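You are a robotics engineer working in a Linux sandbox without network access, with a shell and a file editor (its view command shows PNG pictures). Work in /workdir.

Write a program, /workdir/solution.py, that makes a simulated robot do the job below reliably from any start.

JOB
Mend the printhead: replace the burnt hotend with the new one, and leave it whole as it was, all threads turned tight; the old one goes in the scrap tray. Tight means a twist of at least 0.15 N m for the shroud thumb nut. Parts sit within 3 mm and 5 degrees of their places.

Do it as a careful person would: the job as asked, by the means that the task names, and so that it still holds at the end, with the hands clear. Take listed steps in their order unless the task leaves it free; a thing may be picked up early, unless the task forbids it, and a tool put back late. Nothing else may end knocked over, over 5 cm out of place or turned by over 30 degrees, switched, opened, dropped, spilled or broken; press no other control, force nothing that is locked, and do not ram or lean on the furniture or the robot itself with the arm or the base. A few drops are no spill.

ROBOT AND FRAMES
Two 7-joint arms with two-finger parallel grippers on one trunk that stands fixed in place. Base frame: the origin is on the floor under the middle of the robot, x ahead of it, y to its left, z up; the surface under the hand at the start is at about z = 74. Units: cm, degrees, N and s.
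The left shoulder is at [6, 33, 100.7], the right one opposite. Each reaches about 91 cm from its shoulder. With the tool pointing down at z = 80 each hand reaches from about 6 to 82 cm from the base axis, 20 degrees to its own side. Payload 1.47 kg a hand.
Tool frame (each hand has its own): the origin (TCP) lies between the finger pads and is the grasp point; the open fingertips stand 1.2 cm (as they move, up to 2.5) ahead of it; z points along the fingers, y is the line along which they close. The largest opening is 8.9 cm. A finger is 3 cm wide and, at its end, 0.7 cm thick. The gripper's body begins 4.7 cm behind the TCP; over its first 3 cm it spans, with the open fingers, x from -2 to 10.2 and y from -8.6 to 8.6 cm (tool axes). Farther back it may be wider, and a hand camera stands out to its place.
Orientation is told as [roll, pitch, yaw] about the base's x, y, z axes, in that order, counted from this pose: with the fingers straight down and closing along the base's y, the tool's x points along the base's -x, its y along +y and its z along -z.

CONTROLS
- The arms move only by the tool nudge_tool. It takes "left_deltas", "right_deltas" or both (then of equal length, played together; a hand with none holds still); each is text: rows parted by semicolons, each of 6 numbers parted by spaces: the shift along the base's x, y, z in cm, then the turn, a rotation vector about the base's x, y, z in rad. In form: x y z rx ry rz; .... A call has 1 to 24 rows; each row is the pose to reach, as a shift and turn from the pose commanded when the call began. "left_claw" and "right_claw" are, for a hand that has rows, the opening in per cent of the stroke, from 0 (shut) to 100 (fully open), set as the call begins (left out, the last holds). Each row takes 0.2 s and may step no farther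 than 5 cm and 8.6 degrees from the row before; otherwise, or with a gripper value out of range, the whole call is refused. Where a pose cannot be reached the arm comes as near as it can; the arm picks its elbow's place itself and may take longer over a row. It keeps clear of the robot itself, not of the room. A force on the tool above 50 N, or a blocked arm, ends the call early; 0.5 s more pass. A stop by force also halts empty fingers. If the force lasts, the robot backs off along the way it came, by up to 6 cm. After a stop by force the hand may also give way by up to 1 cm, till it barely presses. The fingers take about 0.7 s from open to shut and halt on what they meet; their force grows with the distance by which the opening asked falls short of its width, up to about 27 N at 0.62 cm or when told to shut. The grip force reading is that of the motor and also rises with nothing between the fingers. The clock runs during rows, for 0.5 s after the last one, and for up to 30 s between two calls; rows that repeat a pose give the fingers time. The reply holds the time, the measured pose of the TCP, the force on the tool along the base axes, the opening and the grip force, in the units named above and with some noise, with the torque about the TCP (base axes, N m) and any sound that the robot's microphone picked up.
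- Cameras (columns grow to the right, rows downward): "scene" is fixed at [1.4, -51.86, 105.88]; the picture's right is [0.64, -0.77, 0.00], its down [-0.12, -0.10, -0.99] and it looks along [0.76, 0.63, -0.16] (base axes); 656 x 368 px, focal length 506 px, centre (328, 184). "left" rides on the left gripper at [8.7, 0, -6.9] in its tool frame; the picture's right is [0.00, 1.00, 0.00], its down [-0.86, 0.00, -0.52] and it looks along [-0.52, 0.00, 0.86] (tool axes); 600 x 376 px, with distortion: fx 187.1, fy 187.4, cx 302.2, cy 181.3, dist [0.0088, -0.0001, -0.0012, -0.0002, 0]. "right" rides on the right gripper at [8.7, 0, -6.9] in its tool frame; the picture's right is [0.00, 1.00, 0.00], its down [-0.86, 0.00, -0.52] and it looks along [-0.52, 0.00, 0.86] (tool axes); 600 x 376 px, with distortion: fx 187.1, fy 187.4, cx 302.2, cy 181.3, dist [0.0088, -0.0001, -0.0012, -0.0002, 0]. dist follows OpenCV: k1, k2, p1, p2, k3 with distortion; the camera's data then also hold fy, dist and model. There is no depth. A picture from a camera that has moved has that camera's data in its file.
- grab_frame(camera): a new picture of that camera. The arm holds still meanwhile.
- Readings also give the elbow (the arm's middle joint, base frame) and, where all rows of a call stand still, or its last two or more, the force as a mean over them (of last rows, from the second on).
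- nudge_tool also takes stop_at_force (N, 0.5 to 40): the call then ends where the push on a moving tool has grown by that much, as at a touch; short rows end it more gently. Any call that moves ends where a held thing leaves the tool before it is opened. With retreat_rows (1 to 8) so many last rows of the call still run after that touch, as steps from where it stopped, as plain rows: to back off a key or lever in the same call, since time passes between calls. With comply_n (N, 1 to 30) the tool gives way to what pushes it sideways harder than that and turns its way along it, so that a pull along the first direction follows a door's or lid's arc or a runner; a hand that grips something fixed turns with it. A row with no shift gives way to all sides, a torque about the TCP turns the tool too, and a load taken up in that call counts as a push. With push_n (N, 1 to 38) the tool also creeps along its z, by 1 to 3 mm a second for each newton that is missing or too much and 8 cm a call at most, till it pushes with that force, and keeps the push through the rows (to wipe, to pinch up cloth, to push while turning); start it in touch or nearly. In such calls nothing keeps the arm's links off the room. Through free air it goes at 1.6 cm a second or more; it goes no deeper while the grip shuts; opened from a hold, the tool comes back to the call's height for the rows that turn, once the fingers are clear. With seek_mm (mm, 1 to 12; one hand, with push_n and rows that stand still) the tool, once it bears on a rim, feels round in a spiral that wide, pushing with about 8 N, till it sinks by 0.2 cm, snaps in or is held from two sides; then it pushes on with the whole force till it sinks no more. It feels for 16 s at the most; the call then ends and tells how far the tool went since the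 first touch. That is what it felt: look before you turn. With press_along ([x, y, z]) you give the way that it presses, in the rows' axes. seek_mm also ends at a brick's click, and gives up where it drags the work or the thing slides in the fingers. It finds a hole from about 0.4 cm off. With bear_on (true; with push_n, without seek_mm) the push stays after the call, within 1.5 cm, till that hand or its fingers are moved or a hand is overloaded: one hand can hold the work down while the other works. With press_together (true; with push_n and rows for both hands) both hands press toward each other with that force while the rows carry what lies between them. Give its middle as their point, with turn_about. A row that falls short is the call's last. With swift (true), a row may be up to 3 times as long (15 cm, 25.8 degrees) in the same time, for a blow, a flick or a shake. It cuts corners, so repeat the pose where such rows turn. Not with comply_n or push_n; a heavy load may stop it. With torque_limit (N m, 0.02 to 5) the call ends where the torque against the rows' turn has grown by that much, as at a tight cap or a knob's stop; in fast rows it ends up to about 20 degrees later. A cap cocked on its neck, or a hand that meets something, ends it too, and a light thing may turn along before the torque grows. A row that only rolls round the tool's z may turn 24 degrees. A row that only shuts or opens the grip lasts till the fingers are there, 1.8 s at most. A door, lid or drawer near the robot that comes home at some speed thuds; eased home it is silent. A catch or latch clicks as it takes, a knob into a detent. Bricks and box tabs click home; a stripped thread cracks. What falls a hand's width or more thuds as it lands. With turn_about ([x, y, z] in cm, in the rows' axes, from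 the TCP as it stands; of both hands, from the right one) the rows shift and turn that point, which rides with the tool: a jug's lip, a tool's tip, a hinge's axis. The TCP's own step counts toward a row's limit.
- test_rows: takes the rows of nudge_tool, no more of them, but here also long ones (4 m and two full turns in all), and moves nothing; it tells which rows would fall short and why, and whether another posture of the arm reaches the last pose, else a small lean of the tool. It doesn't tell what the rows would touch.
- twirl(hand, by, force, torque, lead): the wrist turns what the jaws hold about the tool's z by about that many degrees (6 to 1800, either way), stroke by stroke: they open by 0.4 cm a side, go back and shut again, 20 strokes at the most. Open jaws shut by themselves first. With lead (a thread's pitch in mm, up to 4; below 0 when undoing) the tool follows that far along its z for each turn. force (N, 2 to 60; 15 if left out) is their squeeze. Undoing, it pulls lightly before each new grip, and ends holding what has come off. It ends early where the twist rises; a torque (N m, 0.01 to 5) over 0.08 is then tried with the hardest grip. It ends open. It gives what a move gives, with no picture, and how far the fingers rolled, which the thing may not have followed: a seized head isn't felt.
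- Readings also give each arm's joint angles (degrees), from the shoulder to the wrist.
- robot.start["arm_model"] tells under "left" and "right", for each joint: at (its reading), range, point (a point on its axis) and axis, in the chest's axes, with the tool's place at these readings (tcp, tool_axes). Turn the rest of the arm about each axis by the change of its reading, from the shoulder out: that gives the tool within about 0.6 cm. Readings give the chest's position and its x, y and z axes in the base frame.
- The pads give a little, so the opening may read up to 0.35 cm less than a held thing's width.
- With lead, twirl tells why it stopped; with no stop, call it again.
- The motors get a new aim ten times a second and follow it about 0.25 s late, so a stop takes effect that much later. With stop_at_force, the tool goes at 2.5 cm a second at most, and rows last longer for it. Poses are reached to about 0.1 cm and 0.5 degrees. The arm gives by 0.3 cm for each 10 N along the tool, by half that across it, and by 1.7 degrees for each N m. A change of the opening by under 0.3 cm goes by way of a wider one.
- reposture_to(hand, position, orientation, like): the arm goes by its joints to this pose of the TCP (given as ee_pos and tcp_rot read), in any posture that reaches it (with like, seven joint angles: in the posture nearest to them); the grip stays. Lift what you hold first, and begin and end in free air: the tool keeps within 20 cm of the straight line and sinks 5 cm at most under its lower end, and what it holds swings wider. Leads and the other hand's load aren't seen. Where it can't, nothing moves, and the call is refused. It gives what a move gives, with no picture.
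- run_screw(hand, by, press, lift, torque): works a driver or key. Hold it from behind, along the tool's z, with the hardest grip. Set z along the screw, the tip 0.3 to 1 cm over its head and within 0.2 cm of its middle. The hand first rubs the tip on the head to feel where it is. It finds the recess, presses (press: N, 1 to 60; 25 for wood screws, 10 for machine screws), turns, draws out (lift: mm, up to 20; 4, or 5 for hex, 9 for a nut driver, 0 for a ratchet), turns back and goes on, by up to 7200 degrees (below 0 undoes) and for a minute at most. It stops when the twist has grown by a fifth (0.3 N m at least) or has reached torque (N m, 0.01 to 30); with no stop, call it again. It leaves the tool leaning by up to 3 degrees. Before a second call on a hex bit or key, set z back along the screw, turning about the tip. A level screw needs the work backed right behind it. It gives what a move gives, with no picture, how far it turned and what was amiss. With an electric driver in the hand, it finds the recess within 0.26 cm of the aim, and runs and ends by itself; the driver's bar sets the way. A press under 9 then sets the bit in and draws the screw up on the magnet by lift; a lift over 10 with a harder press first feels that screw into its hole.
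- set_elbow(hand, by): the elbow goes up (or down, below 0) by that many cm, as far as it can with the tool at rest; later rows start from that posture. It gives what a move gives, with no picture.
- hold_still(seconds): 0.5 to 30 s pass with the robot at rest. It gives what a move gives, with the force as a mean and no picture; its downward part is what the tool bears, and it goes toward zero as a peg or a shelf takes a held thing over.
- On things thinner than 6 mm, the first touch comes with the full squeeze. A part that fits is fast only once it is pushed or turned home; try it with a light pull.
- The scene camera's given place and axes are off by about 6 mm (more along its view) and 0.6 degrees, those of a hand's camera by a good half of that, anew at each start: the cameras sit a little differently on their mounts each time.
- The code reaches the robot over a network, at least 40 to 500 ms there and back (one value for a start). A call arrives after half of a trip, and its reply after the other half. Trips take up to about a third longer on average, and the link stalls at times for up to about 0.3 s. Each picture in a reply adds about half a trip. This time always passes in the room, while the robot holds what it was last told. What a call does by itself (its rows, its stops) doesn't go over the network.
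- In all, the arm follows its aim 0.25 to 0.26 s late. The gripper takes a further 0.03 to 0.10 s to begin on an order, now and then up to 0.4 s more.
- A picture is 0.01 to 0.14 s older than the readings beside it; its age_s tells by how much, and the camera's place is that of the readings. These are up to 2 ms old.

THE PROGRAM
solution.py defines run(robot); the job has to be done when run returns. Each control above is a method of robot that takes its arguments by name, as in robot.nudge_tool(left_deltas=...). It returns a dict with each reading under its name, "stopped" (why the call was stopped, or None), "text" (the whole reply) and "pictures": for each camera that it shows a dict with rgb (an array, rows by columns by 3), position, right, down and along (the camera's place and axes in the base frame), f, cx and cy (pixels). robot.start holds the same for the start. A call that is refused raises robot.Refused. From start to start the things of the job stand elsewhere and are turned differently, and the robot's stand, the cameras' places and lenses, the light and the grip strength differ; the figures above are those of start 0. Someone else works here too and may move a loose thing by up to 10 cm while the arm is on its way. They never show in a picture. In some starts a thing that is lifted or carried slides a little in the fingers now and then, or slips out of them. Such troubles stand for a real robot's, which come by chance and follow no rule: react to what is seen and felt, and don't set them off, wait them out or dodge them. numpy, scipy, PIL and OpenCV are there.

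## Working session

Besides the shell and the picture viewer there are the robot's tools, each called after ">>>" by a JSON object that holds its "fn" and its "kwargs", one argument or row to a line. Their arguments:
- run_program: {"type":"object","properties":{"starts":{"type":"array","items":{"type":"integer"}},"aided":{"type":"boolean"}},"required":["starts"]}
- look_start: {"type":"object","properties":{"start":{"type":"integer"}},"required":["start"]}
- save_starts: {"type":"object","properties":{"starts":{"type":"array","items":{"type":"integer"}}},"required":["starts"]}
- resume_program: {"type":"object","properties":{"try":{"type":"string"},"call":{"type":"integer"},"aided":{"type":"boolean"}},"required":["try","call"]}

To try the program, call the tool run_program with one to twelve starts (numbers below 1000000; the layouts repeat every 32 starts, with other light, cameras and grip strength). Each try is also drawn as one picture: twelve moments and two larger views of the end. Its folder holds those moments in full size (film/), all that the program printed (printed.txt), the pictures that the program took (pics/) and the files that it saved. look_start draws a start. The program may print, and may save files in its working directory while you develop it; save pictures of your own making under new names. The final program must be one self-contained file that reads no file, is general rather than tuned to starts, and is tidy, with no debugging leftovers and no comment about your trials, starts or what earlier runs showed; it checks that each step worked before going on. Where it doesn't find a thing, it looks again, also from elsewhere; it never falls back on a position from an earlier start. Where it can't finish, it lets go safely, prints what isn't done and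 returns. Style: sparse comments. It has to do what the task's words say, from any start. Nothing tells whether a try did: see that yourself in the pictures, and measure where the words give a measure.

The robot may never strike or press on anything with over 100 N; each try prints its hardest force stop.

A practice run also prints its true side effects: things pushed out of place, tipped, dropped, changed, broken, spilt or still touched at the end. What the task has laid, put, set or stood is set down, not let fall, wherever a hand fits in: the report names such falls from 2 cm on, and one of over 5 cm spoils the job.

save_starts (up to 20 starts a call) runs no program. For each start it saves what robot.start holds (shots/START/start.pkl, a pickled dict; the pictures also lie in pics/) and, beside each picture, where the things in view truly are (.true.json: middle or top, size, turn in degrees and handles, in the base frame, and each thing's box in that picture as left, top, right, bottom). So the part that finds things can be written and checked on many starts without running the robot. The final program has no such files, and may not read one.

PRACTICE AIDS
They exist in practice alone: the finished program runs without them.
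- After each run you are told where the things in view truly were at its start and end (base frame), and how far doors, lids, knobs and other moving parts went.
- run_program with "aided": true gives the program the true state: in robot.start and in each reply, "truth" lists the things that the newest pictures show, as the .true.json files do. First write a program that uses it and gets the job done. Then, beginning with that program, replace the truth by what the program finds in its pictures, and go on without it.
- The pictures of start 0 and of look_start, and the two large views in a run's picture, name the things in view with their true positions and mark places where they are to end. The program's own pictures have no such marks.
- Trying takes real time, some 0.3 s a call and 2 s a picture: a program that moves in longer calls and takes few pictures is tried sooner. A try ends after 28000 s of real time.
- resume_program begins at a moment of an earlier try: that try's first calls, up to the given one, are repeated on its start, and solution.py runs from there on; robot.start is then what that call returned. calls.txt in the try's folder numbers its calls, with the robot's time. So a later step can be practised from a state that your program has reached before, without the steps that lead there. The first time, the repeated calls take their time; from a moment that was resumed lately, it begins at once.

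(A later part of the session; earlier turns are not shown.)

```bash
cd /workdir && cat src/a_head.py src/b_view.py src/c_fit.py
```

```text
"""Replace the printhead's burnt hotend: take the head apart, swap the hotend, put it together again."""
from collections import namedtuple
from contextlib import suppress
from functools import lru_cache
from itertools import combinations, islice, permutations, product

import cv2
import numpy as np
from scipy.optimize import least_squares
from scipy.spatial.transform import Rotation

BENCH = 74.0
UP = np.array([0.0, 0.0, 1.0])
TOOL_DOWN = np.diag([-1.0, 1.0, -1.0])
HOME_JOINTS = [6, -35, 0, 140, 0, 73, -144]
EMPTY = 0.9  # fingers that shut closer than this hold nothing

# Heights over the bench and sizes of the printhead, cm.
STUD_SPAN = 4.8
STUD_TOP = 6.55
EAR_TOP = 5.5
HOTEND_AXIS = 4.0
THREAD_LENGTH = 0.48
THREAD_PITCH_MM = 0.8
THREAD_DEGREES = 2160
TIGHT = 0.22
TRAY_FLOOR = 0.4
CARD_LEAN = 28
CARD_WIDTH = 42.0


class Trouble(Exception):
    """A step did not work out, and may be tried again."""


class FallsShort(Trouble):
    """An arm does not get to where it is sent."""


class GiveUp(Exception):
    """The job cannot be finished."""


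class Pose(namedtuple("Pose", "p R")):
    def apply(self, points):
        return self.p + np.asarray(points, float) @ self.R.T

    def local(self, points):
        return (np.asarray(points, float) - self.p) @ self.R

    def times(self, other):
        return Pose(self.apply(other.p), self.R @ other.R)

    def inverse(self):
        return Pose(-self.R.T @ self.p, self.R.T)

    def shifted(self, by):
        return Pose(self.p + np.asarray(by, float), self.R)


def turn(axis, degrees):
    return Rotation.from_euler(axis, degrees, degrees=True).as_matrix()


def angle_between(a, b):
    return np.degrees(Rotation.from_matrix(a @ b.T).magnitude())


def heading(vector):
    return np.degrees(np.arctan2(vector[1], vector[0]))


def wrap(degrees):
    return (degrees + 180) % 360 - 180


def unit(vector):
    return vector / max(np.linalg.norm(vector), 1e-9)


def flat_distance(a, b):
    return np.linalg.norm(np.asarray(a)[..., :2] - np.asarray(b)[..., :2], axis=-1)


def ramp(value, low, high):
    return np.clip((value - low) / (high - low), 0, 1)


def grid(*axes):
    return np.stack(np.meshgrid(*axes, indexing="ij"), -1)


def box(xs, ys, zs):
    return grid(xs, ys, zs).reshape(-1, 3).astype(float)


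def filled(xs, ys, zs, spacing=0.8):
    return grid(*(np.linspace(a, b, int(abs(b - a) / spacing) + 2) for a, b in (xs, ys, zs))).reshape(-1, 3)


def tool_axes(yaw, pitch=0.0):
    return turn("z", yaw) @ turn("y", pitch) @ TOOL_DOWN


def fingertip_reach(width):
    return np.interp(width, [0, 1.9, 3.1, 4.4, 6.2, 8.85], [2.45, 2.52, 2.5, 2.36, 2.07, 1.22])


# ---------------------------------------------------------------- pictures

class View:
    """A hand camera's picture, with its geometry and soft masks of the job's colours."""

    def __init__(self, picture, mount, width):
        self.data = picture
        self.mount = mount
        self.width = width
        self.rgb = np.asarray(picture["rgb"], np.float32)
        u, _, v = np.linalg.svd(np.array([picture["right"], picture["down"], picture["along"]], float).T)
        self.nominal = Pose(np.array(picture["position"], float), u @ v)
        self.focal = np.array([picture["f"], picture.get("fy", picture["f"])], float)
        self.centre = np.array([picture["cx"], picture["cy"]], float)
        self.dist = np.array(picture.get("dist", np.zeros(5)), float)
        self.size = np.array(self.rgb.shape[1::-1])
        self.masks = self._colours()

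    def camera(self, mount=None):
        mount = self.mount if mount is None else mount
        return self.nominal.times(Pose(mount[:3], Rotation.from_rotvec(mount[3:6]).as_matrix()))

    def tool(self):
        axes = np.array([[0, -0.8568, -0.5157], [1, 0, 0], [0, -0.5157, 0.8568]])
        return self.nominal.times(Pose(np.array([8.7, 0, -6.9]), axes).inverse())

    def project(self, points, camera=None):
        q = (camera or self.camera()).local(points)
        depth = np.maximum(q[..., 2], 0.05)
        x, y = q[..., 0] / depth, q[..., 1] / depth
        k1, k2, p1, p2, _ = self.dist
        r = np.minimum(x * x + y * y, 6)
        gain = 1 + r * (k1 + r * k2)
        bent = np.stack([x * gain + 2 * p1 * x * y + p2 * (r + 2 * x * x),
                         y * gain + p1 * (r + 2 * y * y) + 2 * p2 * x * y], -1)
        return np.clip(bent * self.focal + self.centre, -5000, 5000)

    def ray(self, pixel):
        plain = cv2.undistortPoints(((np.asarray(pixel, float) - self.centre) / self.focal).reshape(1, 1, 2),
                                    np.eye(3), self.dist).ravel()
        return unit(self.camera().R @ [plain[0], plain[1], 1])

    def on_plane(self, pixel, z):
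        origin, ray = self.camera().p, self.ray(pixel)
        return origin + ray * (z - origin[2]) / min(ray[2], -1e-3)

    def sample(self, image, points):
        pixels = self.project(points).astype(np.float32)
        if pixels.ndim == 2:
            return cv2.remap(image, pixels[None, :, 0], pixels[None, :, 1], cv2.INTER_LINEAR)[0]
        return cv2.remap(image, pixels[..., 0], pixels[..., 1], cv2.INTER_LINEAR)

    def covered(self, solids):
        """1 where any of some convex solids, given by their corners, would show."""
        mask = np.zeros(self.rgb.shape[:2], np.float32)
        for corners in solids:
            cv2.fillConvexPoly(mask, cv2.convexHull(self.project(corners).astype(np.int32)), 1)
        return mask

    def hide(self, solids):
        shown = 1 - cv2.dilate(self.covered(solids), np.ones((5, 5)))
        self.masks.update({name: mask * shown for name, mask in self.masks.items() if name != "light"})

    def _open_pixels(self):
        """1 where the hand's own fingers and body do not hide the scene."""
        tip, half = fingertip_reach(self.width), self.width / 2
        solids = [box((-2, 2), (-5.5, 5.5), (-7, -4.2))]
        for side in (-1, 1):
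            solids.append(box((-1.6, 1.6), (side * (half - 0.08), side * (half + 0.85)), (tip - 5.5, tip + 0.1)))
            solids.append(box((-1.6, 1.6), (side * half, side * (half + 1.4)), (tip - 5.5, tip - 1.8)))
            solids.append(np.vstack([box((-1.9, 1.9), (side * half, side * (half + 2.2)), (tip - 5.5, tip - 4.2)),
                                     box((-1.9, 1.9), (side * 1.5, side * 7), (-7, -6))]))
        return 1 - self.covered(map(self.tool().apply, solids))

    def _colours(self):
        smooth = cv2.GaussianBlur(self.rgb, (0, 0), 0.6) + 4
        red, green, blue = np.log(smooth).transpose(2, 0, 1)
        chroma = np.dstack([red - green, blue - green, np.log(smooth.mean(-1))])
        clear = self._open_pixels()
        spots = grid(np.arange(44, 80, 0.7), np.arange(-22, 36, 0.7), [BENCH])[:, :, 0]
        found = self.sample(chroma, spots)[self.sample(clear, spots) > 0.9]
        found = found[(abs(found[:, 0] - 0.28) < 0.22) & (abs(found[:, 1] + 0.33) < 0.27)]
        bench = np.median(found, 0) if len(found) > 50 else np.array([0.24, -0.29, np.median(chroma[..., 2])])
        u, v, light = (chroma - bench.astype(np.float32)).transpose(2, 0, 1)
        lit = ramp(smooth.max(-1), 16, 24)
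        warm = u + 0.3 * v
        plain = np.hypot(u + 0.24, v - 0.29)
        hue = np.expm1(v - 0.29) / np.maximum(np.expm1(u + 0.24), 0.05)
        masks = {
            "green": ramp(np.minimum(-u - 0.2, 0.2 - v + 0.5 * (-u - 0.4)), 0.03, 0.2) * lit,
            "blue": ramp(np.minimum(v - 0.38, -u - 0.15), 0.03, 0.2) * lit,
            "red": ramp(u, 0.1, 0.4) * ramp(hue, -0.62, -0.45) * lit,
            "orange": ramp(warm, 0.05, 0.15) * ramp(-hue, 0.4, 0.55) * lit,
            "yellow": ramp(-v - 1.2 * u, 0.25, 0.4) * ramp(-abs(u), -0.3, -0.2) * lit,
            "white": ramp(-plain, -0.25, -0.17) * ramp(light, -0.35, 0.05),
            "grey": np.maximum(ramp(-light, 0.1, 0.45) * ramp(-plain, -0.3, -0.2),
                               ramp(-light, 0.9, 1.2) * ramp(-plain, -0.75, -0.6)),
            "bench": ramp(-abs(warm), -0.12, -0.08) * ramp(-abs(v + 0.08), -0.36, -0.28) * ramp(light, -1.0, -0.8),
        }
        # The tray tints what lies in it, so there anything that is not yellow counts as grey.
        tray = cv2.morphologyEx(masks["yellow"] * clear, cv2.MORPH_OPEN, np.ones((3, 3)))
        tray = np.maximum(cv2.morphologyEx(tray, cv2.MORPH_CLOSE, np.ones((45, 45))), masks["yellow"])
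        grey = np.maximum(masks["grey"], (tray - masks["yellow"]) * ramp(-light, 0, 0.3))
        masks["grey"] = cv2.morphologyEx(grey * clear, cv2.MORPH_CLOSE, np.ones((5, 5)))
        masks["yellow"] = tray
        masks = {name: mask.astype(np.float32) * clear for name, mask in masks.items()}
        masks["clear"] = clear
        masks["light"] = light
        return masks

    def blobs(self, colour, least):
        """(pixel, area) of each patch of a colour that has at least so many pixels."""
        mask = cv2.morphologyEx((self.masks[colour] > 0.5).astype(np.uint8), cv2.MORPH_CLOSE, np.ones((3, 3)))
        count, _, stats, middles = cv2.connectedComponentsWithStats(mask)
        return [(middles[i], stats[i, cv2.CC_STAT_AREA]) for i in range(1, count) if stats[i, cv2.CC_STAT_AREA] >= least]

    def stripes(self, plane):
        """Strength and direction (as a doubled angle) of fine stripes that fill patches of a grid of points."""
        light = self.sample(self.masks["light"], plane)
        dx, dy = np.gradient(light - cv2.GaussianBlur(light, (0, 0), 1))
        field = cv2.GaussianBlur(np.dstack([dx * dx - dy * dy, 2 * dx * dy]), (0, 0), 2)
        size = np.linalg.norm(field, axis=2) + 1e-12
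        shown = self.sample(self.masks["clear"] * (self.masks["red"] < 0.5), plane)
        return field * (cv2.erode(size ** 0.25 * shown, np.ones((17, 17)), borderValue=0) / size)[..., None]

    def disc(self, guess, kind):
        """Pixel of the middle of the fan's hub or of a nut's insert near a guessed place, or None."""
        if kind == "hub":
            radius, image = 0.78, self.rgb.mean(-1)
        else:
            radius, image = 0.43, self.rgb @ np.float32([2, -1, -1])
        angles = np.arange(32) * np.pi / 16
        spokes = np.stack([np.cos(angles), np.sin(angles), 0 * angles], 1)
        radii = radius + np.arange(-0.28, 0.29, 0.01)
        middle = np.array(guess, float)
        for _ in range(5):
            profiles = cv2.GaussianBlur(self.sample(image, middle + spokes[:, None] * radii[:, None]), (21, 1), 4)
            edge = radii[np.gradient(profiles, axis=1).argmin(1)]
            circle = least_squares(lambda x: (spokes + UP) @ x - edge, [0, 0, radius], loss="cauchy", f_scale=0.03)
            middle[:2] += circle.x[:2]
        on_circle = (abs(circle.fun) < 0.06) * self.sample(self.masks["clear"], middle + spokes * radius)
        bright = kind != "hub" or self.sample(self.masks["light"], middle + spokes * 0.4).mean() > -0.6
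        return self.project(middle) if bright and on_circle.mean() > 0.78 and abs(circle.x[2] - radius) < 0.1 else None


def triangulate(sights):
    """The point nearest to the rays of (view, pixel) pairs, and its worst distance from them."""
    origins = [view.camera().p for view, _ in sights]
    across = [np.eye(3) - np.outer(ray, ray) for ray in (view.ray(pixel) for view, pixel in sights)]
    point = np.linalg.lstsq(np.vstack(across), np.concatenate([a @ o for a, o in zip(across, origins)]), rcond=None)[0]
    return point, max(np.linalg.norm(a @ (point - o)) for a, o in zip(across, origins))




# ---------------------------------------------------------------- shapes

def cylinder(radius, low, high, axis=2, at=(0, 0)):
    angles = np.arange(14) * np.pi / 7
    points = [(at[0] + radius * np.cos(a), at[1] + radius * np.sin(a), h) for a in angles for h in (low, high)]
    return np.roll(points, axis - 2, axis=1)


class Shape:
    """Convex, coloured pieces stacked along one axis. Rests are its ways of lying: turns about its y."""

    def __init__(self, axis, pieces, rests=(0,)):
        self.axis = axis
        self.pieces = pieces
        self.rests = rests
        self.colours = list(dict.fromkeys(colour for colour, _ in pieces if colour))
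        self.corners = np.vstack([points for _, points in pieces])
        self.boxes = [(points.min(0), points.max(0)) for _, points in pieces if np.ptp(points, axis=0).all()]
        self.points = np.vstack([filled(*zip(low, high)) for low, high in self.boxes])
        self.area = np.prod(np.ptp(self.corners, axis=0)[:2])

    def on_bench(self, point, axes):
        return Pose(np.array([point[0], point[1], BENCH - (self.corners @ axes.T)[:, 2].min()]), axes)

    def lying(self, point, yaw, rest=0):
        return self.on_bench(point, turn("z", yaw) @ turn("y", -rest))

    def draw(self, view, pose, pixels, softness, grow):
        camera = view.camera()
        eye = pose.local(camera.p)[self.axis]
        layers = np.zeros((len(self.colours), len(pixels)))
        for colour, points in sorted(self.pieces, key=lambda piece: -self._gap(piece[1], eye)):
            corners = view.project(pose.apply(points), camera)
            outline = corners[cv2.convexHull(corners.astype(np.float32), returnPoints=False).ravel()]
            edges = np.roll(outline, -1, 0) - outline
            normals = edges[:, ::-1] * [1, -1] / (np.linalg.norm(edges, axis=1)[:, None] + 1e-9)
            outside = (normals @ pixels.T - (normals * outline).sum(1)[:, None]).max(0) - (grow if colour else 0)
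            cover = 0.5 - 0.5 * np.tanh(0.85 * outside / softness)
            layers *= 1 - cover
            if colour:
                layers[self.colours.index(colour)] += cover
        return layers

    def _gap(self, points, eye):
        along = points[:, self.axis]
        return max(along.min() - eye, eye - along.max(), 0)


def hotend_shape(fins, block):
    return Shape(0, [(None, cylinder(0.3, -3.5, -2.85, 0)), (block, box((-2.85, -1.7), (-0.8, 0.8), (-0.8, 0.8))),
                     (fins, box((-1.4, 1.4), (-1.1, 1.1), (-1.1, 1.1))), (fins, cylinder(0.55, 1.4, 2.15, 0)),
                     (fins, cylinder(0.8, 2.15, 2.55, 0))])


NEW_HOTEND = hotend_shape("red", "blue")
BURNT_HOTEND = hotend_shape("grey", "grey")
NUT = Shape(2, [("green", cylinder(0.62, -0.85, -0.55)), ("green", cylinder(1.08, -0.55, 0.85)),
                (None, cylinder(0.43, 0.85, 0.85)), (None, cylinder(0.3, -0.85, -0.85))], (0, 90, 180))
SHROUD = Shape(2, [("orange", box((-2.3, 2.3), (-2.3, -2.0), (-1.4, 0.1))),
                   ("orange", box((-2.3, 2.3), (2.0, 2.3), (-1.4, 0.1))),
                   ("orange", box((-2.3, 2.3), (-2.3, 2.3), (0.1, 0.4))),
                   ("orange", box((-0.88, 0.88), (-5.7, 5.7), (0.1, 0.4))),
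                   (None, cylinder(1.8, 0.09, 0.09)), (None, box((-2, 2), (-2, 2), (0.4, 1.4)))], (0, 90, 180))
TRAY = Shape(2, [("yellow", box((-6.4, 6.4), (-4.9, 4.9), (-1.4, 1.4)))])


class Outline:
    """What a picture shows of a shape's colours round the place where it is expected."""

    def __init__(self, shape, view, pose, blur):
        self.shape, self.view = shape, view
        self.softness = np.hypot(blur, 0.6)
        corners = view.project(pose.apply(shape.corners))
        margin = 4 + 3.5 * blur
        low = np.clip(corners.min(0) - margin, 0, view.size - 1).astype(int)
        high = np.clip(corners.max(0) + margin, 0, view.size - 1).astype(int) + 1
        step = max(1, round(np.sqrt(np.prod(high - low) / 3000) * (1 + 0.2 * blur)))
        self.pixels = grid(np.arange(low[0], high[0], step), np.arange(low[1], high[1], step)).reshape(-1, 2)
        at = self.pixels[:, 1], self.pixels[:, 0]
        clear = cv2.GaussianBlur(view.masks["clear"], (0, 0), blur)[at]
        self.seen = np.array([cv2.GaussianBlur(view.masks[c], (0, 0), blur)[at] for c in shape.colours])
        self.seen /= np.maximum(clear, 0.05)
        # Where neither the bench nor the shape shows, something else may be hiding it.
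        known = cv2.dilate(sum(view.masks[c] for c in ["bench"] + shape.colours), np.ones((3, 3)))[at]
        self.weight = view.masks["clear"][at] * (0.4 + 0.6 * ramp(known, 0.2, 0.6))
        self.scale = 12 * step * np.sqrt(self.softness / (np.ptp(corners, axis=0).sum() + 1))

    def misfit(self, pose, grow):
        drawn = self.shape.draw(self.view, pose, self.pixels, self.softness, grow)
        return ((drawn - self.seen) * self.weight * self.scale).ravel()

    def overlap(self, pose):
        drawn = self.shape.draw(self.view, pose, self.pixels, self.softness, 0.3)
        weight = self.weight * np.where(drawn.sum(0) > 0.02, 1, 0.5)
        return (np.minimum(drawn, self.seen) * weight).sum() / ((np.maximum(drawn, self.seen) * weight).sum() + 10)


def fit(shape, views, start, spread, axes=np.eye(3), blurs=(2.5, 0.8)):
    """The pose near start that matches the views best, and how well (0 to 1).

    spread: how far it may be expected to be off, along the axes in cm and about them in degrees.
    """
    spread = np.array(spread, float)
    free = spread > 0

    def posed(values):
        change = np.zeros(6)
        change[free] = values[1:] * spread[free]
        spin = Rotation.from_rotvec(axes @ np.radians(change[3:])).as_matrix()
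        return Pose(start.p + axes @ change[:3], spin @ start.R)

    values = np.zeros(1 + free.sum())
    for blur in blurs:
        outlines = [Outline(shape, view, posed(values), blur) for view in views]
        values = least_squares(
            lambda x: np.concatenate([o.misfit(posed(x), 0.3 + 0.6 * x[0]) for o in outlines] + [x]),
            values, x_scale="jac", ftol=2e-3, max_nfev=12).x
    pose = posed(values)
    return pose, np.mean([outline.overlap(pose) for outline in outlines])
```

```bash
cd /workdir && cat src/d_hand.py src/e_scene.py
```

```text
# ---------------------------------------------------------------- hands

@lru_cache
def gripper_points(width):
    tip, half = fingertip_reach(width), width / 2
    finger = np.vstack([filled((-1.5, 1.5), (half, half + 0.7), (tip - 1.8, tip)),
                        filled((-1.5, 1.5), (half, half + 1.4), (tip - 4.2, tip - 1.8), 1.2),
                        filled((-1.9, 1.9), (half, half + 2.6), (-4.7, tip - 4.2), 1.5)])
    return np.vstack([finger, finger * [1, -1, 1],
                      filled((-2, 2), (-8.6, 8.6), (-7.7, -4.7), 2.1),
                      filled((2, 10.3), (-2.4, 2.4), (-7.7, -5.2), 2.6),
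                      filled((-4.5, 11.6), (-4.5, 4.5), (-12, -8), 4.6),
                      box((-4.5, 4.5), (-4.5, 4.5), (-29, -23, -17))])


def yaw_and_tilt(axes):
    turned = axes @ TOOL_DOWN
    yaw = np.degrees(np.arctan2(turned[1, 0] - turned[0, 1], turned[0, 0] + turned[1, 1]))
    return yaw, Rotation.from_matrix(turned @ turn("z", -yaw)).as_rotvec()


class Hand:
    def __init__(self, robot, name, readings):
        self.robot, self.name, self.readings = robot, name, readings
        self.side = 1 if name == "left" else -1
        self.shoulder = np.array([6, 33 * self.side, 100.7])
        self.home = Pose(np.array([36, 30 * self.side, 100.0]), tool_axes(30 * self.side))
        self.mount = np.zeros(6)
        self.part = self.grip = self.hold = None

    def read(self, key):
        return np.array(self.readings[f"{self.name}_{key}"], float)

    @property
    def pose(self):
        return Pose(self.read("ee_pos"), turn("xyz", self.read("tcp_rot")) @ TOOL_DOWN)

    @property
    def width(self):
        return float(self.read("gripper_width"))

    def wrist_angle(self, pose):
        """Roughly what the last joint would read at a pose."""
        return wrap(self.side * (yaw_and_tilt(pose.R)[0] - 1.3 * heading(pose.p - self.shoulder)) - 196)

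    def wrist_travel(self, pose):
        downward = self.pose.R[2, 2] < -0.75
        return self.wrist_angle(pose) - (self.read("joint angles")[6] if downward else self.wrist_angle(self.pose))

    def stretch(self, pose):
        """How far the wrist would be from the shoulder at a pose."""
        along, across = pose.R[:, 2], pose.p - self.shoulder
        depth = across @ along
        return np.hypot(depth - 24.7, np.linalg.norm(across - depth * along) - 7.6)

    def reaches(self, pose, spare=0.0):
        along = pose.R[:, 2]
        natural = along[2] < -0.75 or abs(wrap(heading(along) - heading(pose.p - self.shoulder))) < 35
        return natural and 25 < self.stretch(pose) < 64.2 - spare and abs(self.wrist_angle(pose)) < 168 - 10 * spare

    def at_height(self, pose, height):
        """A pose put at a height, and drawn in as far as the arm's length demands."""
        pose = pose.shifted(UP * (height - pose.p[2]))
        return pose.shifted(unit((self.shoulder - pose.p) * (1 - UP)) * max(0, self.stretch(pose) - 64.5))

    def outline(self, opening=0.0):
        """Points on the hand and what it holds, in the tool's frame."""
        points = gripper_points(round(max(self.width, opening), 1))
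        return np.vstack([points, self.hold.apply(self.part.shape.points)]) if self.part else points

    def look(self):
        return View(self.robot.grab_frame(camera=self.name)["pictures"][self.name], self.mount, self.width)

    def call(self, control, **arguments):
        try:
            reply = getattr(self.robot, control)(**arguments)
        except self.robot.Refused as refusal:
            raise Trouble(f"a move was refused ({refusal})") from None
        self.readings.update(reply)
        if self.part and (self.width < EMPTY or "left the tool" in (reply["stopped"] or "")):
            part, self.part = self.part, None
            part.lose(self.pose.times(self.hold))
            raise Trouble(f"the {part.name} slipped out of the fingers")
        return reply

    def rows(self, rows, opening=None, **options):
        """Plays rows; returns why they were stopped, if they were."""
        options[f"{self.name}_deltas"] = ";".join(" ".join(f"{value:.4f}" for value in row) for row in rows)
        if opening is not None:
            options[f"{self.name}_claw"] = min(100.0, 100 * opening / 8.85)
        return self.call("nudge_tool", **options)["stopped"]

    def line(self, start, end, step):
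        """Poses from start to end that turn the way the wrist has room for."""
        (yaw, tilt), (end_yaw, end_tilt) = yaw_and_tilt(start.R), yaw_and_tilt(end.R)
        swing = wrap(end_yaw - yaw)
        if abs(swing) > 25 or flat_distance(start.p, end.p) > 6:
            expected = self.side * self.wrist_travel(end)
            swing = expected + wrap(swing - expected)
        degrees = abs(swing) + np.degrees(np.linalg.norm(end_tilt - tilt))
        count = int(max(np.linalg.norm(end.p - start.p) / step, degrees / 8)) + 1
        return [Pose(start.p + f * (end.p - start.p),
                     Rotation.from_rotvec(tilt + f * (end_tilt - tilt)).as_matrix() @ tool_axes(yaw + f * swing))
                for f in np.arange(1, count + 1) / count]

    def follow(self, path, opening=None):
        path = path + path[-1:]
        for first in range(0, len(path), 20):
            start = self.pose
            poses = self.line(start, path[first], 4.5) + path[first + 1:first + 20]
            if len(poses) > 24:
                raise FallsShort(f"the {self.name} hand does not get to its place")
            stopped = self.rows([offset(start, pose) for pose in poses], opening)
            if stopped and "force" in stopped:
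                raise Trouble(f"the {self.name} hand met something")

    def move(self, target, opening=None, step=1.2):
        self.follow(self.line(self.pose, target, step), opening)

    def rise(self, by, opening=None):
        self.move(self.pose.shifted(UP * by), opening)

    def square_up(self):
        """Goes home by the joints, with the elbow straight up: from that posture the arm reaches farthest."""
        with suppress(Trouble):
            self.call("reposture_to", hand=self.name, position=self.home.p.tolist(),
                      orientation=[0, 0, 30 * self.side], like=HOME_JOINTS)

    def settle(self, target, within=0.05):
        """Trims away what friction in the joints leaves of an error."""
        for _ in range(4):
            error = offset(self.pose, target)
            if np.linalg.norm(error[:2]) < within and abs(error[2]) < 0.12 and np.linalg.norm(error[3:]) < within / 6:
                return
            if np.linalg.norm(error[:3]) > 2 or np.linalg.norm(error[3:]) > 0.14:
                break
            self.rows([error * (1 if np.linalg.norm(error[:3]) > 0.25 else 0.65)])
        if np.linalg.norm(self.pose.p - target.p) > 0.4 or angle_between(self.pose.R, target.R) > 4:
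            raise FallsShort(f"the {self.name} hand does not get to its place")

    def feel(self, shift, force, step=0.15):
        """Creeps along a shift; tells whether it touched something."""
        count = int(np.linalg.norm(shift) / step) + 1
        row = np.r_[shift, 0, 0, 0] / count
        for first in range(0, count, 24):
            if self.rows(np.outer(np.arange(1, min(24, count - first) + 1), row), stop_at_force=force):
                return True
        return False

    def set_fingers(self, opening):
        self.rows(np.zeros((2, 6)), opening)

    def let_go(self, opening):
        part, self.part = self.part, None
        if part:
            part.pose = self.pose.times(self.hold)
        self.set_fingers(opening)

    def twirl(self, degrees, **options):
        reply = self.call("twirl", hand=self.name, by=degrees, lead=np.sign(degrees) * THREAD_PITCH_MM, **options)
        return abs(reply.get("fingers rolled", 0)), reply["stopped"] or ""


def offset(start, end):
    return np.r_[end.p - start.p, Rotation.from_matrix(end.R @ start.R.T).as_rotvec()]


# ---------------------------------------------------------------- the bench and what is on it

Grip = namedtuple("Grip", "pose width rest across lean offset")


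def make_grips(rests, yaws, middle=0.0):
    """Poses of the tool in a part's frame. At yaws of 0 and 180 it closes along the part's y, at others across.

    rests: for each way of lying, the width to grip, the level for the fingertips and the least for their corners.
    """
    grips = []
    for (rest, (width, level, least)), yaw in product(rests.items(), yaws):
        for lean, aside in [(0, 0), (14, 0), (-14, 0), (25, 0), (-25, 0), (0, 0.9), (0, -0.9)]:
            tips = turn("z", yaw) @ [aside, 0, max(level, least + 1.5 * abs(np.sin(np.radians(lean))))] + [middle, 0, 0]
            axes = tool_axes(yaw, lean)
            tool = Pose(np.zeros(3), turn("y", rest)).times(Pose(tips - fingertip_reach(width) * axes[:, 2], axes))
            grips.append(Grip(tool, width, rest, yaw % 180 != 0, lean, aside))
    return grips


class Part:
    """A loose thing. Its first grip is the one that it is seated with."""

    def __init__(self, name, shape, grips=(), turns=(np.eye(3),), mark=None):
        self.name, self.shape, self.grips, self.turns = name, shape, grips, turns
        self.mark = mark
        self.pose = None
        self.seat = None
        self.seated = False
        self.missing = False
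        self.failed = []
        self.relays = 0

    def lose(self, last_seen):
        self.pose, self.seated, self.missing = last_seen, False, True

    def find_at(self, pose):
        """The shroud looks the same either way round: its ears are taken to have turned the least."""
        if self.shape is SHROUD and abs(pose.R[2, 2]) > 0.7 and (pose.R * self.pose.R).sum(0) @ (0.3, 1, 0) < 0:
            pose = Pose(pose.p, pose.R @ turn("z", 180))
        self.pose, self.missing = pose, False

    def alike(self, pose):
        """The poses that it may be taken to have: by its symmetry, or since the fingers will turn it so."""
        return [Pose(pose.p, pose.R @ axes) for axes in self.turns]

    def by_mark(self, view, pose):
        """An upright pose, made exact by the round mark on the part's top; None if that is not seen."""
        if self.mark is None or pose.R[2, 2] < 0.97:
            return None
        kind, height = self.mark
        mark = pose.apply([0, 0, height])
        pixel = view.disc(mark, kind)
        return None if pixel is None else pose.shifted(view.on_plane(pixel, mark[2]) - mark)

    def signs(self, view, pose):
        """How many details bear out a pose: the mark on the top, and a nut's bore at its upper end."""
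        on_end = self.shape is NUT and abs(pose.R[2, 2]) > 0.9
        bore = on_end and view.sample(view.masks["green"], pose.p[None] + UP * 0.85)[0] < 0.5
        return int(bore) + (self.by_mark(view, pose) is not None)


def make_hotend(name, shape):
    grips = make_grips({0: (2.2, -0.26, -0.8)}, (0, 180), -0.6) + make_grips({0: (6.4, -0.65, -0.8)}, (90, 270), -0.3)
    return Part(name, shape, grips, [turn("x", angle) for angle in (0, 13, -13)])


def make_nut():
    grips = make_grips({0: (2.2, -0.31, -0.55), 90: (2.2, -0.35, -0.75), -90: (2.2, -0.35, -0.75)}, (0,))
    grips += make_grips({90: (1.7, -0.45, -0.75), -90: (1.7, -0.45, -0.75), 180: (2.2, -0.4, -0.58)}, (90,))
    return Part("thumb nut", NUT, grips, [turn("z", angle) for angle in range(0, 360, 30)], ("insert", 0.85))


def make_shroud():
    grips = make_grips({0: (4.0, 0.55, 0.55), 90: (4.6, 1.15, 0.8), 180: (4.6, 0.2, 0.0)}, (0, 180))
    grips += make_grips({0: (4.0, 0.55, 0.55), 180: (4.6, -0.9, -1.15)}, (90, 270))
    return Part("fan shroud", SHROUD, grips, mark=("hub", 1.34))


HEAD_BOXES = [((-4.4, -7.5, -2), (5.5, 7.5, 0.35)), ((0, -7, 0), (2.2, 7, 2.1)), ((-1.9, -5.9, 2.1), (4.3, 5.9, 2.65)),
              ((-1.4, -1.45, 2.5), (1.4, 1.45, 3.3)), ((1.4, -1.45, 2.5), (2.1, 1.45, 4.3))]
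HEAD_BOXES += [((-r, y - r, 2.5), (r, y + r, top)) for y in (STUD_SPAN, -STUD_SPAN) for r, top in ((0.5, 5.2), (0.2, STUD_TOP))]
TRAY_BOXES = [((-6.5, -5, -3), (6.5, 5, TRAY_FLOOR - 1.4))]
TRAY_BOXES += [((x - 0.4, -5, -3), (x + 0.4, 5, 1.4)) for x in (-6.2, 6.2)]
TRAY_BOXES += [((-6.5, y - 0.4, -3), (6.5, y + 0.4, 1.4)) for y in (-4.7, 4.7)]


def box_distance(points, pose, low, high):
    local = pose.local(points)
    beyond = np.maximum(np.subtract(low, local), local - high)
    return np.linalg.norm(np.maximum(beyond, 0), axis=-1) + np.minimum(beyond.max(-1), 0)


class Scene:
    def __init__(self):
        self.head = None
        self.card = None
        self.card_width = 0.0
        self.open_spots = np.zeros((0, 3))
        self.side = 1
        self.burnt = make_hotend("burnt hotend", BURNT_HOTEND)
        self.new = make_hotend("new hotend", NEW_HOTEND)
        self.shroud = make_shroud()
        self.nuts = [make_nut(), make_nut()]
        self.tray = Part("scrap tray", TRAY)
        self.parts = [self.burnt, self.new, self.shroud, *self.nuts]

    def place_head(self, head):
        """Sets the printhead's frame, and with it the seats of its parts."""
        self.head = head
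        seats = [(0, HOTEND_AXIS, 0), (0, HOTEND_AXIS, 0), (0, EAR_TOP - 0.4, 0),
                 (STUD_SPAN, EAR_TOP + 0.85, 90), (-STUD_SPAN, EAR_TOP + 0.85, 90)]
        for part, (y, z, yaw) in zip(self.parts, seats):
            part.seat = Pose(head.apply([0, y, z]), head.R @ turn("z", yaw * self.side))
            if part is not self.new:
                part.pose, part.seated = part.seat, True

    def obstacles(self, without=None):
        card = Pose(self.card.p, self.card.R @ turn("y", CARD_LEAN))
        boxes = [(card, (0, -self.card_width / 2 - 1, -3), (8, self.card_width / 2 + 1, 31))]
        boxes += [(self.head, *limits) for limits in HEAD_BOXES]
        for part in self.parts + [self.tray]:
            if part is not without and part.pose is not None and not part.missing:
                boxes += [(part.pose, *limits) for limits in (TRAY_BOXES if part is self.tray else part.shape.boxes)]
        return boxes

    def clearance(self, points, without=None):
        return np.min([box_distance(points, *solid) for solid in self.obstacles(without)], axis=0)

    def room(self, points, without=None):
        """How near any of the points comes to anything but the bench."""
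        middle = points.mean(0)
        radius = np.linalg.norm(points - middle, axis=1).max() + 3
        near = [solid for solid in self.obstacles(without) if box_distance(middle, *solid) < radius]
        return min([3.0] + [box_distance(points, *solid).min() for solid in near])

    def at_head(self, part, pose=None):
        """Whether a part may be lying on the printhead or against it."""
        pose = pose or part.pose
        return box_distance(pose.apply(part.shape.corners), self.head, (-4.4, -7.5, -2), (5.5, 7.5, 12)).min() < 0.4

    def on_card(self, point):
        x, y, _ = self.card.local(point)
        return x > -0.3 and abs(y) < self.card_width / 2 + 3

    def in_tray(self, point, margin=0.0):
        return self.tray.pose is not None and (abs(self.tray.pose.local(point)[..., :2]) < np.add((6.2, 4.7), margin)).all(-1)

    def scrapped(self):
        return self.burnt.pose.p[2] < BENCH + 2 and self.in_tray(self.burnt.pose.p)

    def find_head(self, views):
        """The printhead shows as two green nuts with the orange shroud between them; the card's pictures lie farther."""
        nuts = []
        for first, second in combinations(views, 2):
            for (a, _), (b, _) in product(first.blobs("green", 25), second.blobs("green", 25)):
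                point, miss = triangulate([(first, a), (second, b)])
                if miss < 0.9 and abs(point[2] - BENCH - EAR_TOP - 1) < 1.8:
                    nuts.append(point)
        heads = []
        for a, b in permutations(nuts, 2):
            head = Pose(np.r_[(a + b)[:2] / 2, BENCH], turn("z", heading(a - b) - 90))
            plate = head.apply(filled((-2.3, 2.3), (-3.5, 3.5), (EAR_TOP, EAR_TOP), 0.3))
            orange = np.mean([view.sample(view.masks["orange"], plate).mean() for view in views])
            if a[1] > b[1] and abs(np.linalg.norm(a - b) - 2 * STUD_SPAN) < 1.2 and orange > 0.12:
                heads.append(head)
        if heads:
            self.place_head(min(heads, key=lambda head: head.p[0]))
        return bool(heads)

    def find_card(self, views):
        """The card's foot is the long line behind the printhead where the bench turns white."""
        plane = self.head.p + grid(np.arange(2, 30, 0.2), np.arange(-45, 45, 0.5), [0.0])[:, :, 0]
        edge = []
        for view in views:
            white, bench = (view.sample(view.masks[colour], plane) > 0.5 for colour in ("white", "bench"))
            begins = bench[:-8] & bench[1:-7] & ~white[2:-6] & white[5:-3] & white[8:] & (white[3:-5] | ~bench[3:-5])
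            edge += [plane[column.argmax() + 3, j] for j, column in enumerate(begins.T) if column.any()]
        lines = []
        for yaw in np.arange(-25, 25.1, 1.0):
            local = Pose(self.head.p, turn("z", yaw)).local(np.reshape(edge, (-1, 3)))
            for distance in np.arange(3, 18, 0.3):
                along = local[abs(local[:, 0] - distance) < 0.5, 1]
                lines.append((len(along), yaw, distance, along))
        count, yaw, distance, along = max(lines, key=lambda line: line[0])
        if count < 30:
            return False
        along = max((along[(along >= end) & (along < end + CARD_WIDTH + 1)] for end in along), key=len)
        low, high = along.min(), along.max()
        frame = Pose(self.head.p, turn("z", yaw))
        self.card = Pose(frame.apply([distance, (low + high) / 2, 0]), frame.R)
        self.card_width = max(high - low, 2 * CARD_WIDTH - (high - low))
        return True

    def find_open_spots(self, views):
        """Places before the printhead with bare bench all round."""
        plane = self.head.p + grid(np.arange(-22, 12, 0.5), np.arange(-36, 30, 0.5), [0.0])[:, :, 0]
        bare = np.max([view.sample(view.masks["bench"] * (view.masks["light"] < 0.45), plane) for view in views], 0)
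        inner = cv2.erode((bare > 0.5).astype(np.uint8), np.ones((13, 13)), borderValue=0)
        self.open_spots = plane[::3, ::3][inner[::3, ::3] > 0]
        return len(self.open_spots) > 50

    def sightings(self, part, view):
        """Places on the bench's level behind patches of the part's colour, the likeliest first."""
        others = [other for other in self.parts if other is not part and other.shape is part.shape and not other.missing]
        points = []
        for pixel, area in view.blobs(part.shape.colours[-1], 20):
            point = view.on_plane(pixel, BENCH + 1.1)
            size = area * (np.linalg.norm(point - view.camera().p) / view.focal[0]) ** 2 / part.shape.area
            taken = any(np.linalg.norm(view.project(other.pose.p) - pixel) < np.sqrt(area) for other in others)
            if 0.08 < size < 9 and not taken and not self.on_card(point) and flat_distance(point, self.head.p) < 45:
                far = 0 if part.pose is None else flat_distance(point, part.pose.p)
                points.append((far / 10 + abs(np.log(size / 0.9)), pixel, point))
        return [(pixel, point) for _, pixel, point in sorted(points, key=lambda item: item[0])[:4]]

    def lying(self, part, point, yaw, rest=0):
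        floor = TRAY_FLOOR if part is not self.tray and self.in_tray(point) else 0
        return part.shape.lying(point, yaw, rest).shifted(UP * floor)

    def settled(self, part, pose, rest):
        """A freely fitted pose, laid flat if it is nearly so, and never sunk into the bench."""
        flat, axis = self.lying(part, pose.p, heading(pose.R[:, 1]) - 90, rest), part.shape.axis
        lean = np.degrees(np.ptp(np.arccos(np.clip([pose.R[2, axis], flat.R[2, axis]], -1, 1))))
        if lean < 14 and pose.p[2] < flat.p[2] + 1.4:
            return flat
        return pose.shifted(UP * max(0, BENCH - pose.apply(part.shape.corners)[:, 2].min()))

    def match(self, part, views, point, rest):
        """The part's best pose near a point, lying flat in a given way, and its score."""
        starts = [self.lying(part, point, yaw, rest) for yaw in range(0, 360, 45)]
        rough = [fit(part.shape, views, start, (1.5, 1.5, 0, 0, 0, 25), blurs=(3,)) for start in starts]
        return fit(part.shape, views, max(rough, key=lambda result: result[1])[0], (1, 1, 0, 0, 0, 15))

    def search(self, part, views):
        """The pose of an upright part in any one of some views, or None."""
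        found = []
        for view in views:
            for _, point in self.sightings(part, view):
                pose, score = self.match(part, [view], point, 0)
                shown = view.sample(view.masks["clear"], pose.apply(part.shape.points)).mean()
                if score > 0.55:
                    found.append((score + 0.5 * shown, pose))
        return max(found, key=lambda item: item[0])[1] if found else None

    def dark_things(self):
        """Corners of the solids that are as dark as the burnt hotend."""
        solids = [self.head.apply(box(*zip(low, high)).clip((-9, -9, 0), None)) for low, high in HEAD_BOXES]
        return solids + ([] if self.shroud.missing else [self.shroud.pose.apply(SHROUD.pieces[-1][1])])

    def find_fins(self, views):
        """On the printhead the burnt hotend shows only by the stripes of its fins: their strength, and its pose."""
        found = []
        for height in np.arange(1.8, 8.1, 0.25):
            plane = self.head.p + grid(np.arange(-9, 9, 0.08), np.arange(-12, 12, 0.08), [height])[:, :, 0]
            field = cv2.GaussianBlur(np.mean([view.stripes(plane) for view in views], 0), (0, 0), 5)
            strength = np.linalg.norm(field, axis=2)
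            at = np.unravel_index(strength.argmax(), strength.shape)
            found.append((strength[at], Pose(plane[at] - UP * 0.6, turn("z", heading(field[at]) / 2))))
        return max(found, key=lambda item: item[0])

    def recognise(self, part, views, point):
        """The pose of a part that may lie in any way, from views of it from several sides; or None."""
        sights = []
        for view in views:
            pixels = [pixel for pixel, _ in self.sightings(part, view)]
            if pixels:
                sights.append((view, min(pixels, key=lambda pixel: np.linalg.norm(pixel - view.project(point)))))
        if len(sights) < 2:
            return None
        point = triangulate(sights)[0]
        found = []
        for rest in part.shape.rests:
            if point[2] < BENCH + 3.2:
                found.append(self.match(part, views, point, rest))
            if self.room(point[None], part) < np.linalg.norm(part.shape.corners, axis=1).max():
                starts = [Pose(point, part.shape.lying(point, yaw, rest).R) for yaw in range(0, 360, 45)]
                rough = [fit(part.shape, views, start, (1, 1, 1, 20, 20, 25), blurs=(3,)) for start in starts]
                pose, score = fit(part.shape, views, max(rough, key=lambda result: result[1])[0], (1, 1, 1, 20, 20, 20))
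                found.append((self.settled(part, pose, rest), score - 0.03))
        ranked = [(score + 0.2 * np.mean([part.signs(view, pose) for view in views]), pose)
                  for pose, score in found if score > 0.27]
        return max(ranked, key=lambda item: item[0])[1] if ranked else None
```

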